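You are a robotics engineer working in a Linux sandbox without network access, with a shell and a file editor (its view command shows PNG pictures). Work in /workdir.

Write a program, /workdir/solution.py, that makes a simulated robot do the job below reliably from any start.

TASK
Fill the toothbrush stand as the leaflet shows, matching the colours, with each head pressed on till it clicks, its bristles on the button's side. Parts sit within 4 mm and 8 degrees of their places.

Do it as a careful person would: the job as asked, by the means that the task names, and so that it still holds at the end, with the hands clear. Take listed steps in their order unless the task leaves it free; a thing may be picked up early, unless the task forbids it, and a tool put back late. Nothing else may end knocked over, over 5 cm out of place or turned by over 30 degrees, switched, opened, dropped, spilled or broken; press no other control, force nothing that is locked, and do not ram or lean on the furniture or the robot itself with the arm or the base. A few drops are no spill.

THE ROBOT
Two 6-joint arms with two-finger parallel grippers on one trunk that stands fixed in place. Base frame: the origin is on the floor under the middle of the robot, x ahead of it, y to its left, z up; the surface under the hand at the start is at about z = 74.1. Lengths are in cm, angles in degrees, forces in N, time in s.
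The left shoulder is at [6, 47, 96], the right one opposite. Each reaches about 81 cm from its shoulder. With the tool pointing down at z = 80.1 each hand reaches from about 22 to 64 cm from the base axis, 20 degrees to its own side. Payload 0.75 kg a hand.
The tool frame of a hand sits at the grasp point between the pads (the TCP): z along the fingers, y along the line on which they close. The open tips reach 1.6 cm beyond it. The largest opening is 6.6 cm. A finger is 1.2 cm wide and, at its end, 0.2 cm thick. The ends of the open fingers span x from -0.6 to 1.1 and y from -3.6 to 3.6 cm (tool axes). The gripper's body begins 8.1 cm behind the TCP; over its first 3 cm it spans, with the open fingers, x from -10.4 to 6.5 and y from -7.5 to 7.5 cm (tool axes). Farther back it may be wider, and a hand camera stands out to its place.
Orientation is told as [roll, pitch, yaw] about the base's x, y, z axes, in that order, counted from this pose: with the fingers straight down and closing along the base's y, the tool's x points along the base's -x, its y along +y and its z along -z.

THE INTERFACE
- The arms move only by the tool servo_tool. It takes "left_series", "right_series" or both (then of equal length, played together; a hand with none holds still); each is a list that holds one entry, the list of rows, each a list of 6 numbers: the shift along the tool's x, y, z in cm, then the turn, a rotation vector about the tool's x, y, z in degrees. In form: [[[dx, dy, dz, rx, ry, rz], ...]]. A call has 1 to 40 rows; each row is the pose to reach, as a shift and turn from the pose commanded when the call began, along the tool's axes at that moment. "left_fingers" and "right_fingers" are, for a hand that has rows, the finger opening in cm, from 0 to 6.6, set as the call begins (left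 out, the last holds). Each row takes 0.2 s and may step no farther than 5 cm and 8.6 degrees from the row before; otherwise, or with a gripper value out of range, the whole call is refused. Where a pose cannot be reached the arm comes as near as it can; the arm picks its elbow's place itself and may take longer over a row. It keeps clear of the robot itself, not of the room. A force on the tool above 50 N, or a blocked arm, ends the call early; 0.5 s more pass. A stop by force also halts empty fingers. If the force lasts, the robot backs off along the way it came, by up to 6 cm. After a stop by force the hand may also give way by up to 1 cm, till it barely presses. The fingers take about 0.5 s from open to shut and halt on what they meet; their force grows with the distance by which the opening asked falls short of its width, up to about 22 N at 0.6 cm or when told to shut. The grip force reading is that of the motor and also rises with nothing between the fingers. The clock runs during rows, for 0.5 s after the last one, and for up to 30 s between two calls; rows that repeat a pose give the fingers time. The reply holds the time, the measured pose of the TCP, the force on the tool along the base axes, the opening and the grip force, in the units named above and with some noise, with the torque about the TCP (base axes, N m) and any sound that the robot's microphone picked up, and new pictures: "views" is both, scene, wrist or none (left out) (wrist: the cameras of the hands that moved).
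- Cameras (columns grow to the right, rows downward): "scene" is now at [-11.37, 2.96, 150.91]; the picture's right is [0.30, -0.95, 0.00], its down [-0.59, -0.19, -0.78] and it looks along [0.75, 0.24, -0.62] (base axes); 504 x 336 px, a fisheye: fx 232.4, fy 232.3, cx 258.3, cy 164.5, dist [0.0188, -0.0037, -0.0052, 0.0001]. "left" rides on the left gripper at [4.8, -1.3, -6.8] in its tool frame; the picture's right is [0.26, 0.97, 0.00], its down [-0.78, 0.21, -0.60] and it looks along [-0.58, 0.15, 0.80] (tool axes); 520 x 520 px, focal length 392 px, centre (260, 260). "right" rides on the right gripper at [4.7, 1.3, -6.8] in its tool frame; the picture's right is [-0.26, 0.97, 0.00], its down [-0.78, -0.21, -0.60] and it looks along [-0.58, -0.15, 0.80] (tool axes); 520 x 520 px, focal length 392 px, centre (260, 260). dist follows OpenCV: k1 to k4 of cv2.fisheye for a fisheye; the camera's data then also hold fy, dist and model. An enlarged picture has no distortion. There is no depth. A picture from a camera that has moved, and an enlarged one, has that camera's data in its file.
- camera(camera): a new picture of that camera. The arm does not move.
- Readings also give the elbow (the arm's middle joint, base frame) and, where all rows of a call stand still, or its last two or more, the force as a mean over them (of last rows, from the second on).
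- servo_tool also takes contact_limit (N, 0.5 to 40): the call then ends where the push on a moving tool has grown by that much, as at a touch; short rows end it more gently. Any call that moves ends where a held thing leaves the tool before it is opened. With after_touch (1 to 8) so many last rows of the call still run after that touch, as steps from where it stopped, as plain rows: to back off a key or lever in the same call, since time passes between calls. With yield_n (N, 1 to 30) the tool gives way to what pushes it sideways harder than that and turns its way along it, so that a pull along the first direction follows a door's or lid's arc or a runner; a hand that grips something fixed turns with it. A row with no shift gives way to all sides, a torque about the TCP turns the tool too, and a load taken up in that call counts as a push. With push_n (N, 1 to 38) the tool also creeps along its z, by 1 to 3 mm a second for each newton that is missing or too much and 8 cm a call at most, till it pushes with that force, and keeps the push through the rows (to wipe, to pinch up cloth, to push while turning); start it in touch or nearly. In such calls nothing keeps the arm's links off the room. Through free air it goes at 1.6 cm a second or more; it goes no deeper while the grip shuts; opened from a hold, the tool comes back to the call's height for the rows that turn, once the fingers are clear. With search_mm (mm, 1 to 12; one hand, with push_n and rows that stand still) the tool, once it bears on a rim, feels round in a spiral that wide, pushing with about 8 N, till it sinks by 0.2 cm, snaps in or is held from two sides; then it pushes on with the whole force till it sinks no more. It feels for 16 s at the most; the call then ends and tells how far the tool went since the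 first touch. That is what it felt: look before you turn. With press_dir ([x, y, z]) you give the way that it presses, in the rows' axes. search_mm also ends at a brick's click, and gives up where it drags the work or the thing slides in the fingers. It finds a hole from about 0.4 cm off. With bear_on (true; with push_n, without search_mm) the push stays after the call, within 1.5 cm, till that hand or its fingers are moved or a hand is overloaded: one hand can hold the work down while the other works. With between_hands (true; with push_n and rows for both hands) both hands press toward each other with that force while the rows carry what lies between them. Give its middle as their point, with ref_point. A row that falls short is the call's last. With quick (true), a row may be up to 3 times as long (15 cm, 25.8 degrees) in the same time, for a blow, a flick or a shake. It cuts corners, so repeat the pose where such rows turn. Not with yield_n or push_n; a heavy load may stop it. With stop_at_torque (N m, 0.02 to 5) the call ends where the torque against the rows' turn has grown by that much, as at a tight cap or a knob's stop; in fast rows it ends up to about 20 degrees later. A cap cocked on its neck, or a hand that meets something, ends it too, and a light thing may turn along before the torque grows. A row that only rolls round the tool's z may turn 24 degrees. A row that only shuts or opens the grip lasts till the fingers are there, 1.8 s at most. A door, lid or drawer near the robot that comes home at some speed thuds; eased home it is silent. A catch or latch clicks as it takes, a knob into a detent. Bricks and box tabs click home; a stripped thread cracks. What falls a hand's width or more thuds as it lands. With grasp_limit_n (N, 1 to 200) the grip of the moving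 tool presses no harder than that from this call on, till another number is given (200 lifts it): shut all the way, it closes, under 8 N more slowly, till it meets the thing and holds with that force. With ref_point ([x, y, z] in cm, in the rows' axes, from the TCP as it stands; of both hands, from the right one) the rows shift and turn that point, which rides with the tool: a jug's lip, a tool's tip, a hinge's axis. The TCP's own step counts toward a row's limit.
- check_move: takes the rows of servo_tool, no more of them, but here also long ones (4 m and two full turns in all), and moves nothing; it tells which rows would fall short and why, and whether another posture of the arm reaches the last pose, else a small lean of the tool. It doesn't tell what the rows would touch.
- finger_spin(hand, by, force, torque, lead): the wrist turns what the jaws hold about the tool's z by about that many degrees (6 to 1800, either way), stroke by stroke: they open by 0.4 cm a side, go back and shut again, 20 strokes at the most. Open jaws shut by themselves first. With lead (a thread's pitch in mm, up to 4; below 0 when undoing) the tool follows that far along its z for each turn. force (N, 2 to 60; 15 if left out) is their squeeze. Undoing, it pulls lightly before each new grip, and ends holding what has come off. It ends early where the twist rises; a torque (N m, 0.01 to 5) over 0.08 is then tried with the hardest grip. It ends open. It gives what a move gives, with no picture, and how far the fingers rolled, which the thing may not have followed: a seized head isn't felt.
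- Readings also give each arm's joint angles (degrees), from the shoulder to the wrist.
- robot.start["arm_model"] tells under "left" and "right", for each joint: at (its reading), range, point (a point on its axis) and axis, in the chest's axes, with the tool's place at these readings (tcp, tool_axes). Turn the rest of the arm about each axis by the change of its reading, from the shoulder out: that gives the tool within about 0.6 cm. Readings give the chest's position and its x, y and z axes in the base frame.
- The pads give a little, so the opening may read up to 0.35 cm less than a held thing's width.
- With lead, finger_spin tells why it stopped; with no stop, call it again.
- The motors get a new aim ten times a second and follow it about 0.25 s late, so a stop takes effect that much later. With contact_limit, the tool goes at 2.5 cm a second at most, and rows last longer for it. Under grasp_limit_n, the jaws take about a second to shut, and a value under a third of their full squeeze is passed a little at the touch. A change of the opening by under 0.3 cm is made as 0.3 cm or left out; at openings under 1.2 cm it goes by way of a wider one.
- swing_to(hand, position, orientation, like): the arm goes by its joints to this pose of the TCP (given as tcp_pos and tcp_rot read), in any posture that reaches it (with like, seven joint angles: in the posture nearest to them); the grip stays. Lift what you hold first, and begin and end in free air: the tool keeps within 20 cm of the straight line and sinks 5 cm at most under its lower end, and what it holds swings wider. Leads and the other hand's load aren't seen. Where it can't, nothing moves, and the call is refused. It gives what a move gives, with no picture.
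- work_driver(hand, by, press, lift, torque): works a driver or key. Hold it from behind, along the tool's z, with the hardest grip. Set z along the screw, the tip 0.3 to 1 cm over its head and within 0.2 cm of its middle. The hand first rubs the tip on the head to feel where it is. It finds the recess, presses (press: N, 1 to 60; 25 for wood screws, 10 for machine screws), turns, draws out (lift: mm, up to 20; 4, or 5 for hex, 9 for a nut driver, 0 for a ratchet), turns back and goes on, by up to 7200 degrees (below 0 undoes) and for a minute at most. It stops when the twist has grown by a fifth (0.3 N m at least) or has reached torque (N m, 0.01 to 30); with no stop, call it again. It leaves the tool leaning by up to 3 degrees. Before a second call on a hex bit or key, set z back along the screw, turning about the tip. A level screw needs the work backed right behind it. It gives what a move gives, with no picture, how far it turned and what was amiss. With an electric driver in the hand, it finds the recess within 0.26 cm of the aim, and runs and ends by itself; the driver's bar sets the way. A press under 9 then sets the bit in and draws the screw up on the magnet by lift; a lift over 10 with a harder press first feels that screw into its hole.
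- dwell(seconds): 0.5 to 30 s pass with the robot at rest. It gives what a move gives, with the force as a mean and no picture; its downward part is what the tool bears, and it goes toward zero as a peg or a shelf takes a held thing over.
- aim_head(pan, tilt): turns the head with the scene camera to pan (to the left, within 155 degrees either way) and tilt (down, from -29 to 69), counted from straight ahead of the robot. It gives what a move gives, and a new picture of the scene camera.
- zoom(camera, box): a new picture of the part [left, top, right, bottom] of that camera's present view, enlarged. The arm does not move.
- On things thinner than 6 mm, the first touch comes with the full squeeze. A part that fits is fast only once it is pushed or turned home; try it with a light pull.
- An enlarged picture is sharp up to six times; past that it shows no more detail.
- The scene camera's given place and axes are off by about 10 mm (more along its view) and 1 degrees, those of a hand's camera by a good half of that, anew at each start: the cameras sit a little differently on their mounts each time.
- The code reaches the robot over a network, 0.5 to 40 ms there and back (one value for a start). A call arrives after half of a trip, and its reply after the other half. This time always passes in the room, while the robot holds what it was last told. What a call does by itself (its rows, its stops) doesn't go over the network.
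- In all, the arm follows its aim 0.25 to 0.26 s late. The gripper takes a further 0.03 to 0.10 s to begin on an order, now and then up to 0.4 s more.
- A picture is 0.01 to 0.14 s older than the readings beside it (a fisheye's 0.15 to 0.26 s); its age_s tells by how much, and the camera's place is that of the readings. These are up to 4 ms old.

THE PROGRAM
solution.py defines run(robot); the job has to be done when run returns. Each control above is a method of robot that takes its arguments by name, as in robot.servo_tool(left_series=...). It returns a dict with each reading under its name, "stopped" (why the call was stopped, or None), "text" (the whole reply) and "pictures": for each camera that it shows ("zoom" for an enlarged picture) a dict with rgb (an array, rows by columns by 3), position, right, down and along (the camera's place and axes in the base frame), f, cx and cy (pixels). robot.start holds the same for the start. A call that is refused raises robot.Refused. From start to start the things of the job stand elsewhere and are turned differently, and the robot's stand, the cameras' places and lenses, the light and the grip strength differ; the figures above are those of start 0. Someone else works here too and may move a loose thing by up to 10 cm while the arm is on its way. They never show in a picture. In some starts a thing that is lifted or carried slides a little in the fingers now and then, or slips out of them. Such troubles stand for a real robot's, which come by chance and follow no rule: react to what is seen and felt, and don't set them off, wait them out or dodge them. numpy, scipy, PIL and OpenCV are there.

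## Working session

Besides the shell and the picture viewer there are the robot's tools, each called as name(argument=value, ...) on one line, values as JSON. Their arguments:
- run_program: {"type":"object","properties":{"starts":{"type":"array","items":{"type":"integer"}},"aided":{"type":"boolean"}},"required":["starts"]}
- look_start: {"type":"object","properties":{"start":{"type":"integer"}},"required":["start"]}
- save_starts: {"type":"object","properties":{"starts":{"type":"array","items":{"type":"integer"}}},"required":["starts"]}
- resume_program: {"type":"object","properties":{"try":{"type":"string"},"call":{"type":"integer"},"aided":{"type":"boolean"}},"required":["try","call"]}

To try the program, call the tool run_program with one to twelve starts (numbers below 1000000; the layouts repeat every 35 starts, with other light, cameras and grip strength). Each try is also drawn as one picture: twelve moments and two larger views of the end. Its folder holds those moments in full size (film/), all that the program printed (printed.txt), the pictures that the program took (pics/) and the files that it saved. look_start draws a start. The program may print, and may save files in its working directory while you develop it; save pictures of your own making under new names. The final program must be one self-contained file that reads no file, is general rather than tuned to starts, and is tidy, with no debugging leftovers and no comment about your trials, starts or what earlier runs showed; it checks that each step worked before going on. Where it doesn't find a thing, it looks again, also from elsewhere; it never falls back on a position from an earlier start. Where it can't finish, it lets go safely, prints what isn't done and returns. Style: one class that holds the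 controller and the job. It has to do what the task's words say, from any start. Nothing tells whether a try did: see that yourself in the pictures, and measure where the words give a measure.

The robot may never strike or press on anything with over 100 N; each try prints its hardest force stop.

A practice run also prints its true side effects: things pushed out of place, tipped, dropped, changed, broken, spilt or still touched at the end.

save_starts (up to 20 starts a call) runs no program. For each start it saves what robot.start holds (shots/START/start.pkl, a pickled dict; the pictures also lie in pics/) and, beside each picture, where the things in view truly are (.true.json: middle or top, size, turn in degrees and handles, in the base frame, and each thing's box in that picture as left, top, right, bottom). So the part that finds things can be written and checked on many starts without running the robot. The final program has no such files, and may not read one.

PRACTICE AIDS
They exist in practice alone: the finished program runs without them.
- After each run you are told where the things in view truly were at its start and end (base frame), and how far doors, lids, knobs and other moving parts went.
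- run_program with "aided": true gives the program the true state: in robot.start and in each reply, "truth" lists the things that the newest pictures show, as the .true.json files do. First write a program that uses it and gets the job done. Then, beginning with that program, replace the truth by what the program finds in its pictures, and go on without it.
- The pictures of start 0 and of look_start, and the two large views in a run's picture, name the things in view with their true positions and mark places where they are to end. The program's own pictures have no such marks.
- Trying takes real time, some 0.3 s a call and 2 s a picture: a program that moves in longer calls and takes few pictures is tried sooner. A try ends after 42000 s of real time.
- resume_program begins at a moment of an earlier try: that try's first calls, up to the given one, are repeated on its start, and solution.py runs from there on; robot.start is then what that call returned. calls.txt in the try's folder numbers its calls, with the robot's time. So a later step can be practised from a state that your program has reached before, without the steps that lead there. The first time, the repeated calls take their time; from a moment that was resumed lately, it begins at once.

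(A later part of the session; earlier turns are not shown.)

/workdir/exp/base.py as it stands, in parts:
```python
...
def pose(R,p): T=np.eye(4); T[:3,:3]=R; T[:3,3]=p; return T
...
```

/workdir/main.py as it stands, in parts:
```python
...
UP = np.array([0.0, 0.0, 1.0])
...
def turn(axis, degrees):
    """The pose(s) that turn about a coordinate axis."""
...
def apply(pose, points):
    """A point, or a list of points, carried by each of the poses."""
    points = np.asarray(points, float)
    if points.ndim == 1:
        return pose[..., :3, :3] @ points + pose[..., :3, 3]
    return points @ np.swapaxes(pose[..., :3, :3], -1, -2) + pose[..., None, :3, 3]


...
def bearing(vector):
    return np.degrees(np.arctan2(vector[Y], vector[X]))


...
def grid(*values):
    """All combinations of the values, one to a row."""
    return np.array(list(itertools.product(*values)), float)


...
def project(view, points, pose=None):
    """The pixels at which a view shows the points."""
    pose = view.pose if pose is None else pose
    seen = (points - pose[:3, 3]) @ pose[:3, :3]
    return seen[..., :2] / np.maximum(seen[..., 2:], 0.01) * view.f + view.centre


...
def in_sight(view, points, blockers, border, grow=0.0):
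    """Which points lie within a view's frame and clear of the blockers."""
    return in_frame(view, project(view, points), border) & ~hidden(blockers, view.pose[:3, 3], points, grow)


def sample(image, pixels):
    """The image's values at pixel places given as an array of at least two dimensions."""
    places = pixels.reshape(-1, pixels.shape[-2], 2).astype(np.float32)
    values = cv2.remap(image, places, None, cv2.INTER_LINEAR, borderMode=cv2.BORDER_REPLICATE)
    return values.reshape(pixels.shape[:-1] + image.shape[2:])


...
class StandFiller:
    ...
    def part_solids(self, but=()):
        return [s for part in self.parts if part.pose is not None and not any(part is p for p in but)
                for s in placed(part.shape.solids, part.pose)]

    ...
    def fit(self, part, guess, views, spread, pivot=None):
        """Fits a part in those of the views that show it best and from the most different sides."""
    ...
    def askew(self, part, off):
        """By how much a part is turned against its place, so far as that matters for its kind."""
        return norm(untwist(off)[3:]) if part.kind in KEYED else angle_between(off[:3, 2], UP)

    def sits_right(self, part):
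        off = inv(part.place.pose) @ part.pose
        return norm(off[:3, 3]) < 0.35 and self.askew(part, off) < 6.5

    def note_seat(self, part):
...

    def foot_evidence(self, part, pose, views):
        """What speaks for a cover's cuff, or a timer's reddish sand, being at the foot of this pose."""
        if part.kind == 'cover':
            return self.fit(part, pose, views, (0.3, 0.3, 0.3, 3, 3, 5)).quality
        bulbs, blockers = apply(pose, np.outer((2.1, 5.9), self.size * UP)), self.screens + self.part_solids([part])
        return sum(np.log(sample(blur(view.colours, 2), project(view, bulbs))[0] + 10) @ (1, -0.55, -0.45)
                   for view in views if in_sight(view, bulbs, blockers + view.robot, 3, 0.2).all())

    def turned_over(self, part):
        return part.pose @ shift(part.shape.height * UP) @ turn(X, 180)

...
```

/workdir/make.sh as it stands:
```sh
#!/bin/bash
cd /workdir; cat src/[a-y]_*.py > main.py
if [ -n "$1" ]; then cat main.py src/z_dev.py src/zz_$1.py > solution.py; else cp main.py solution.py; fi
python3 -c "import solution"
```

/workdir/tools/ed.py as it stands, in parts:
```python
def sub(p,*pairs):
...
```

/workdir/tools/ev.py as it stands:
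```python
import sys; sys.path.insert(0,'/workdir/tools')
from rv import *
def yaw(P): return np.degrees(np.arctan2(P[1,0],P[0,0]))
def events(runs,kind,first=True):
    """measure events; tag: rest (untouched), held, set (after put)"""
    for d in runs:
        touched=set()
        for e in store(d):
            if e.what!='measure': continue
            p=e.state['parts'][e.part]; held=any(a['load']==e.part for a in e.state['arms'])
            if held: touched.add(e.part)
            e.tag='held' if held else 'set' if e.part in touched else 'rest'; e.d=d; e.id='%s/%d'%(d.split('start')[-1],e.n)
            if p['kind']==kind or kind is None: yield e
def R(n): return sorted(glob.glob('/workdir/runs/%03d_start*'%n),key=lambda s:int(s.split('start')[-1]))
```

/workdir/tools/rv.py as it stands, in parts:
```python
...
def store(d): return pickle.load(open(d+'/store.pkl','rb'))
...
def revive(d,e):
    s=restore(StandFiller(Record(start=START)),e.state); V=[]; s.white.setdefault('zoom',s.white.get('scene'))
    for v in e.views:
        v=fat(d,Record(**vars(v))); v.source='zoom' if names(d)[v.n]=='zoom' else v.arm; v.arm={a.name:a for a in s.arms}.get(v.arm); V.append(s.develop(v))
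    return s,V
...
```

```bash
cd /workdir; export OMP_NUM_THREADS=1 OPENBLAS_NUM_THREADS=1; cat tools/ed.py; grep -n "def bearing" -A3 src/a_geometry.py; grep -n "def in_sight" -A8 src/c_vision.py; grep -n "def sample" -A8 src/c_vision.py; grep -n "def apply" -A5 src/a_geometry.py;  grep -n "def grid" -A5 src/a_geometry.py; cat src/g_plan.py
```

```text
def sub(p,*pairs):
    p='/workdir/src/'+[f for f in __import__('os').listdir('/workdir/src') if f.startswith(p+'_') or f==p+'.py'][0] if '/' not in p else p
    s=open(p).read()
    for a,b in zip(pairs[::2],pairs[1::2]):
        if isinstance(a,tuple):
            assert s.count(a[0])==1,(p,a,s.count(a[0])); i=s.index(a[0]); j=s.index(a[1],i+1) if a[1] else len(s); s=s[:i]+b+s[j:]
        else:
            assert s.count(a)==1,(p,a,s.count(a)); s=s.replace(a,b)
    open(p,'w').write(s)
75:def bearing(vector):
76-    return np.degrees(np.arctan2(vector[Y], vector[X]))
77-
78-
32:def in_sight(view, points, blockers, border, grow=0.0):
33-    """Which points lie within a view's frame and clear of the blockers."""
34-    return in_frame(view, project(view, points), border) & ~hidden(blockers, view.pose[:3, 3], points, grow)
35-
36-
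37-def sample(image, pixels):
38-    """The image's values at pixel places given as an array of at least two dimensions."""
39-    places = pixels.reshape(-1, pixels.shape[-2], 2).astype(np.float32)
40-    values = cv2.remap(image, places, None, cv2.INTER_LINEAR, borderMode=cv2.BORDER_REPLICATE)
37:def sample(image, pixels):
38-    """The image's values at pixel places given as an array of at least two dimensions."""
39-    places = pixels.reshape(-1, pixels.shape[-2], 2).astype(np.float32)
40-    values = cv2.remap(image, places, None, cv2.INTER_LINEAR, borderMode=cv2.BORDER_REPLICATE)
41-    return values.reshape(pixels.shape[:-1] + image.shape[2:])
42-
43-
44-def blur(image, sigma):
45-    return cv2.GaussianBlur(image.astype(np.float32), (0, 0), sigma)
59:def apply(pose, points):
60-    """A point, or a list of points, carried by each of the poses."""
61-    points = np.asarray(points, float)
62-    if points.ndim == 1:
63-        return pose[..., :3, :3] @ points + pose[..., :3, 3]
64-    return points @ np.swapaxes(pose[..., :3, :3], -1, -2) + pose[..., None, :3, 3]
89:def grid(*values):
90-    """All combinations of the values, one to a row."""
91-    return np.array(list(itertools.product(*values)), float)
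92-
93-
94-def circle(count):

    # ------------------------------------------------------------------------ planning

    def seated(self, hole, kind=None):
        """The parts, of that kind if one is given, that sit in or over a hole."""
        return [p for p in self.parts if p.done and p.hole == hole and kind in (None, p.kind)]

    def seat(self, kind, hole):
        """Where a kind of part belongs at a hole, and how far it has to be let down to get there."""
        if kind in SEATS:
            height, top = self.size * np.array(SEATS[kind])
            return Record(pose=self.seated(hole, 'handle')[0].pose @ shift(0, 0, height), depth=top - height, hole=hole)
        pose = self.stand @ shift(self.size * np.r_[HOLES[hole, :2], -HOLE_DEPTH])
        return Record(pose=pose, depth=self.size * HOLE_DEPTH, hole=hole)

    def free_spots(self, part):
        """Places on the mat where a part can be stood for a while; one that lies may also be laid there, or turned."""
        border, others = part.shape.radius / self.size + 1, self.screens + self.pegs + self.part_solids([part])
        cells = grid(*(np.arange(low + border, high - border) for low, high in self.mat.T), [-STAND_HEIGHT])
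        room = gap(others, self.on_stand(cells) + [[0.5 * UP], [2 * UP]], 9).min(0)
        inside = self.size * np.abs(cells[:, None, :2] - self.mat).min((1, 2))

        def spread_out(room, count):
            while room.max() > 1.3 and count:
                cell, count = cells[room.argmax()], count - 1
                room[norm(cells - cell, axis=1) < 5.5] = 0
                yield self.stand @ shift(self.size * cell)

        poses = list(spread_out(room - part.shape.radius, 24))
        if not self.stands(part):
            lying = lowered(part.shape, turn(Z, HEADINGS[::3]) @ turn(Y, 90) @ shift(0, 0, -part.shape.height / 2))
            spots = spread_out(np.minimum(room, inside + 1) - part.shape.radius, 4)
            lying = [pose for spot in spots for pose in spot @ lying]
            lying += list(shift(self.middle(part)) @ turn(Z, HEADINGS[3::3]) @ shift(-self.middle(part)) @ part.pose)
            poses += [pose for pose in lying if gap(others, apply(pose, part.shape.faces.at), 2).min() > 1.2
                      and abs(gap(self.ground, apply(pose, part.shape.corners), 1).min()) < 0.3]
        return [Record(pose=pose, depth=0.0, hole=None, left=0.0) for pose in poses]

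    def spots_as_held(self, arm):
        """Places on the mat for the held part as it now leans, no lower than the fingers allow."""
        part, tool, balls = arm.load, self.tool(arm), hand_balls(self.opening_for(arm.load))
        part.pose = tool @ arm.hold
        lowest = min(apply(part.pose, part.shape.corners)[:, Z].min(),
                     (apply(tool, balls[:, :3])[:, Z] - balls[:, 3]).min() - 0.3)
        leaning = turn(Z, HEADINGS[::3]) @ shift(*-self.middle(part)[:2], -lowest) @ part.pose
        spots = [shift(*spot.pose[:2, 3], self.mat_top) for spot in self.free_spots(part)[:8]]
        return [Record(pose=pose, depth=0.0, hole=None, left=np.where(HEADINGS == 0, 0.3 * rank, np.inf))
                for rank, spot in enumerate(spots) for pose in spot @ leaning]

    def stands(self, part):
        return angle_between(part.pose[:3, 2], UP) < 50

    def middle(self, part):
        return apply(part.pose, UP * part.shape.height / 2)

    def opening_for(self, part):
        return min(self.size * GRIPS[part.kind][0], WIDEST)

    def grips(self, part):
        """Poses of the tool against a part, by style, tilt and heading, and what speaks against each.

        A part that has held the job up twice may also be taken between the very tips, at an end or in the middle.
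        """
        styles = usual = np.array(GRIPS[part.kind][2])
        if part.searches > 1:
            highest = TIP_GRIPS[part.kind]
            styles = np.vstack([usual, grid(np.linspace(min(0.7, highest), highest, 3), [0.3], [1.15])])
        tilts = np.arange(0, 80, 7.5) if self.stands(part) else np.r_[-120:-44:15, 22.5:160:7.5]
        variation = 2.9 * part.failures % 7.5
        rank, tilt, heading = np.meshgrid(np.arange(len(styles)), tilts + variation, HEADINGS, indexing='ij')
        tips, pad_x, pad_z = np.moveaxis(styles[rank], -1, 0)
        poses = turn(Z, heading) @ turn(Y, 180 - tilt) @ shift(-pad_x, 0, -pad_z)
        poses = shift(0, 0, self.size * tips - apply(poses, grid(TIP_SPAN, [0], [FINGERTIP]))[..., Z].min(-1)) @ poses
        body = hand_balls(0)[FINGER_BALLS:]
        room = (gap(part.shape.solids, apply(poses, body[:, :3]), body[:, 3] + 1) - body[:, 3]).min(-1)
        front_to_back = np.abs(np.sin(np.radians(heading))) > 0.75
        on_button = (part.kind == 'handle') & front_to_back & ((tips > 7) | (np.abs(tilt) < 30))
        drawback = 0.3 * rank + 4 * (rank >= len(usual)) + ((np.abs(tilt) - 35) / 50) ** 2 + (tilt < 0)
        drawback += 0.5 * (part.kind == 'tube') * front_to_back
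        return poses, np.where((room < 0.3) | on_button, np.inf, drawback)

    def way_out(self, part, grip):
        """How far the tool has to back off from a grip for its fingers to be clear of the part."""
        tip, way = apply(grip, FINGERTIP * UP), -grip[..., :3, 2]
        by_top = (part.shape.height + 0.6 - tip[..., Z]) / way[..., Z].clip(0.01)
        by_side = (part.shape.radius + 0.6 + norm(tip[..., :2], axis=-1)) / norm(way[..., :2], axis=-1).clip(0.01)
        return np.minimum(by_top, by_side) + 1.5

    def effort(self, arm, part, place, grips, least_room=0.25, opening=None):
        """How awkward it is to take or leave a part at a place with each grip; infinite where it can't be done."""
        tools = (place.pose @ grips).reshape(-1, 4, 4)
        back = self.way_out(part, grips).ravel()
        path = [tools @ shift(0, 0, -share * back) for share in (0, 0.5, 1)]
        path += [shift(share * (place.depth + LIFT) * UP) @ tools for share in (0.5, 1)]
        joints = self.joints_for(arm, np.stack(path, 1))
        slack, effort = joint_room(joints).min(1), np.full(len(tools), np.inf)
        joints, reached = joints[slack > 0], slack > 0
        if reached.any():
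            balls = hand_balls(opening or self.opening_for(part))
            beneath = [p for p in self.seated(place.hole) if p is not part]
            firm = self.ground + self.pegs + self.screens[:1]
            firm += [s for p in beneath for s in placed(p.shape.solids, p.pose)]
            loose = TRUNK + self.screens[1:] + self.arm_solids(self.other(arm)) + self.part_solids([part, *beneath])
            room = np.min([self.clearance(arm, joints, balls, loose, 2.0),
                           self.clearance(arm, joints, balls[FINGER_BALLS:], firm, 2.0),
                           8 * self.clearance(arm, joints, balls[:FINGER_BALLS], firm, 0.25)], (0, 2))
            cramp = 1.5 * ramp(slack[reached], 16, 0) ** 2 + 0.5 * ((joints[:, 0, [3, 5]] / 100) ** 2).sum(1)
            effort[reached] = np.where(room > least_room, cramp + 4 * ramp(room, 1.8, 0.25) ** 3, np.inf)
        return effort.reshape(grips.shape[:-2])

    def place_of(self, part):
        """The place that a part is in, with the depth from which it has to be drawn."""
        return Record(pose=part.pose, depth=part.place.depth, hole=part.place.hole)

    def pick_costs(self, part):
        """What it costs to take a part from where it is, by arm and grip."""
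        grips, drawback = self.grips(part)
        return np.array([drawback + self.effort(arm, part, self.place_of(part), grips) for arm in self.arms])

    def plan(self, part, seat=None, away_from=None):
        """The first move on the easiest way of a part to its seat, or else to a spot away from some points.

        Gives the arm, its grip, the cost of the whole way and the places where the part may be set
        down, each with the cost that is left from there for each heading of the part.
        """
        grips, drawback = self.grips(part)
        places = self.free_spots(part)
        for place in places:
            aside = away_from is not None and norm(away_from - place.pose[:3, 3], axis=1).min() > 14
            place.left = np.full(len(HEADINGS), 0.0 if aside else np.inf)
        if seat:
            seat.left = np.where(HEADINGS % KEYED.get(part.kind, 15) == 0, 0, np.inf)
            places.append(seat)
        if not places:
            return Record(cost=np.inf)
        efforts = np.array([[self.effort(arm, part, place, grips) for arm in self.arms] for place in places])
        efforts = np.stack([np.roll(efforts, -n, -1).reshape(len(places), -1) for n in range(len(HEADINGS))], 1)
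        drawback, left = np.tile(drawback.ravel(), 2), np.array([place.left for place in places])
        on_mat = np.array([place.hole is None for place in places])
        for _ in range(4):
            in_hand = (efforts + left[..., None]).min((0, 1))
            left[on_mat] = np.minimum(left, REGRIP + (efforts + drawback + in_hand).min(2))[on_mat]
        for place, costs in zip(places, left):
            place.left = costs
        total = in_hand + self.pick_costs(part).ravel()
        grips = grips.reshape(-1, 4, 4)
        arm, grip = divmod(total.argmin(), len(grips))
        return Record(cost=total.min(), part=part, arm=self.arms[arm], grip=grips[grip], places=places, roll=None)

    def cost_if(self, part, seat, changes):
        """What a part's way to its seat would cost if some parts had other poses, or were gone."""
        before = [(other, other.pose) for other, _ in changes]
        for other, pose in changes:
            other.pose = pose
        cost = self.plan(part, seat).cost
        for other, pose in before:
            other.pose = pose
        return cost

    def plan_roll(self, part, seat):
        """The easiest way to roll a lying part aside, between the fingertips, to where it can be taken."""
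        across, opening = unit(np.cross(UP, part.pose[:3, 2])), 2 * part.shape.radius - 0.2
        heading, tilt = grid(bearing(across) + np.array([-90, 90]), (0, -10, 10)).T
        tips = shift(self.middle(part) + 0.6 * part.shape.radius * UP) @ turn(Z, heading) @ turn(Y, 180 - tilt)
        grips = inv(part.pose) @ tips @ shift(-FINGERTIP * UP)
        efforts = np.array([self.effort(arm, part, self.place_of(part), grips, 0.05, opening) for arm in self.arms])
        ways = np.outer((-1.8, 1.8), across)
        costs = [self.cost_if(part, seat, [(part, shift(way) @ part.pose)]) for way in ways]
        arm, grip = np.unravel_index(efforts.argmin(), efforts.shape)
        return Record(cost=efforts.min() + min(costs), part=part, arm=self.arms[arm], grip=grips[grip], opening=opening,
                      roll=ways[np.argmin(costs)])

    def destination(self, arm, places):
        """The best of the places for the part as it now lies in the fingers, turned to its best heading."""
        grips = turn(Z, HEADINGS) @ inv(arm.hold)
        costs = np.array([place.left + self.effort(arm, arm.load, place, grips) for place in places])
        if not np.isfinite(costs.min()):
            raise RuntimeError(f'no place within reach for the {arm.load.name}')
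        n, heading = np.unravel_index(costs.argmin(), costs.shape)
        place, heading = places[n], HEADINGS[heading]
        return Record(pose=place.pose @ turn(Z, heading), heading=heading, depth=place.depth, hole=place.hole)
```

```bash
cd /workdir; export OMP_NUM_THREADS=1 OPENBLAS_NUM_THREADS=1; cat > /tmp/e.py <<'E'
import sys; sys.path.insert(0,'/workdir/tools')
from ed import sub
sub('f',("    def foot_evidence","    def turned_over"),'''    def redness(self, timer, pose, view):
        """How reddish a timer's lower bulb looks clear of its cap, in a view that shows both bulbs."""
        eye = apply(inv(pose), view.pose[:3, 3]) - timer.shape.height / 2 * UP
        slant = abs(eye[Z]) / max(norm(eye[:2]), 1)
        patch = self.size * grid([0], np.linspace(-0.4, 0.4, 9), np.linspace(1.7, 2.1, 5) + 1.1 * slant)
        bulbs = apply(pose @ turn(Z, bearing(eye)), np.vstack([patch, timer.shape.height * UP - patch]))
        if slant > 1.1 or not in_sight(view, bulbs, self.screens + self.part_solids([timer]) + view.robot, 3, 0.2).all():
            return 0.0
        return np.median(np.log(sample(view.colours, project(view, bulbs[:len(patch)])) + 10) @ (1, -0.8, -0.2))

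    def foot_evidence(self, part, pose, views):
        """What speaks for a cover's cuff, or a timer's reddish sand, being at the foot of this pose."""
        if part.kind == 'cover':
            return self.fit(part, pose, views, (0.3, 0.3, 0.3, 3, 3, 5)).quality
        return sum(self.redness(part, pose, view) for view in views)

''',
"""        off = inv(part.place.pose) @ part.pose
        return norm(off[:3, 3]) < 0.35 and self.askew(part, off) < 6.5
""",'''        """Whether a part is in its place.  A handle or tube, which is easily set anew, is at first held to more."""
        off = inv(part.place.pose) @ part.pose
        limit = min(4 + part.failures, 6.5) if part.kind in ('handle', 'tube') else 6.5
        return norm(off[:3, 3]) < 0.35 and self.askew(part, off) < limit
''')
E
python3 /tmp/e.py; ./make.sh; awk 'length>120{print FILENAME": "FNR}' main.py
cat > /tmp/t5.py <<'E'
import sys; sys.path.insert(0,'/workdir/tools')
from ev import *
for d in R(45):
    ev=store(d)
    ready=[e for e in ev if e.what=='ready'][0]
    s0,_=revive(d,ready); i=[k for k,p in enumerate(s0.parts) if p.kind=='timer'][0]; p=s0.parts[i]; P0=p.pose
    for e in ev:
        if e.what=='detect' or (e.what=='measure' and len(e.views)<=3):
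            s,V=revive(d,e); p.pose=P0 if e.what=='detect' else (e.fit.pose if e.fit else P0)
            x=np.array([s0.redness(p,p.pose,v)-s0.redness(p,s0.turned_over(p),v) for v in V]); print(d[-3:],e.what,(100*x[x!=0]).round(1))
E
python3 /tmp/t5.py
```

```text
main.py: 1293
616 detect [2.3 3.8 3.5 4.8 5.4 7.2 4.5]
616 measure [15.9]
616 measure [13.4]
616 measure []
620 detect [5.8 3.6 5.4 6.4 7. ]
647 detect [7.  3.8 6.9 6.3 5.9 6.6]
647 measure [4.6 4.6]
647 measure [1.2 3. ]
647 measure [6.9 2.4 6.5]
649 detect [ 8.5  8.  10.1  8.5  7.8  9.6]
649 measure []
649 measure []
649 measure []
650 detect [5.5 6.8 6.4 5.1 9.1 8.  7.4 7. ]
650 measure [4.5 8.4]
650 measure [5.]
650 measure [ 4.6 11.4]
654 detect [2.7 2.6 4.  7.8 3.5 8.2]
654 measure [12.6  4.5]
654 measure [12.1  4.3]
654 measure [ 2.5 10.   4.5]
659 detect [8.2 6.4 8.  6.9]
659 measure [5.9]
659 measure [5.3]
659 measure []
662 detect [5.2 6.5 6.1 5.9 5.1 6.2 7.1 9.7 9.7 7. ]
665 detect [5.3 9.5 8.4 6.6 6.8]
665 measure [5.7]
665 measure [5.4]
665 measure [4.5]
```

```bash
cd /workdir; export OMP_NUM_THREADS=1 OPENBLAS_NUM_THREADS=1; cat > /tmp/e.py <<'E'
import sys; sys.path.insert(0,'/workdir/tools')
from ed import sub
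sub('f',"""        if slant > 1.1 or not in_sight(view, bulbs, self.screens + self.part_solids([timer]) + view.robot, 3, 0.2).all():
""","""        blockers = self.screens + self.part_solids([timer]) + view.robot
        if slant > 1.1 or not in_sight(view, bulbs, blockers, 3, 0.2).all():
""",
"A handle or tube, which is easily set anew, is at first held to more.","A handle or tube is easily set anew, so its first limit is tighter.")
E
python3 /tmp/e.py; ./make.sh; awk 'length>120{print FILENAME": "FNR}' main.py; python3 /tmp/t5.py | head -4; cmp main.py solution.py && cp solution.py exp/solution_046.py; python3 -m pyflakes solution.py; df -h /workdir | tail -1
```

```text
616 detect [2.3 3.8 3.5 4.8 5.4 7.2 4.5]
616 measure [15.9]
616 measure [13.4]
616 measure []
/dev/vda        252G  4.9G   77G   6% /
python3.13: No module named pyflakes
```

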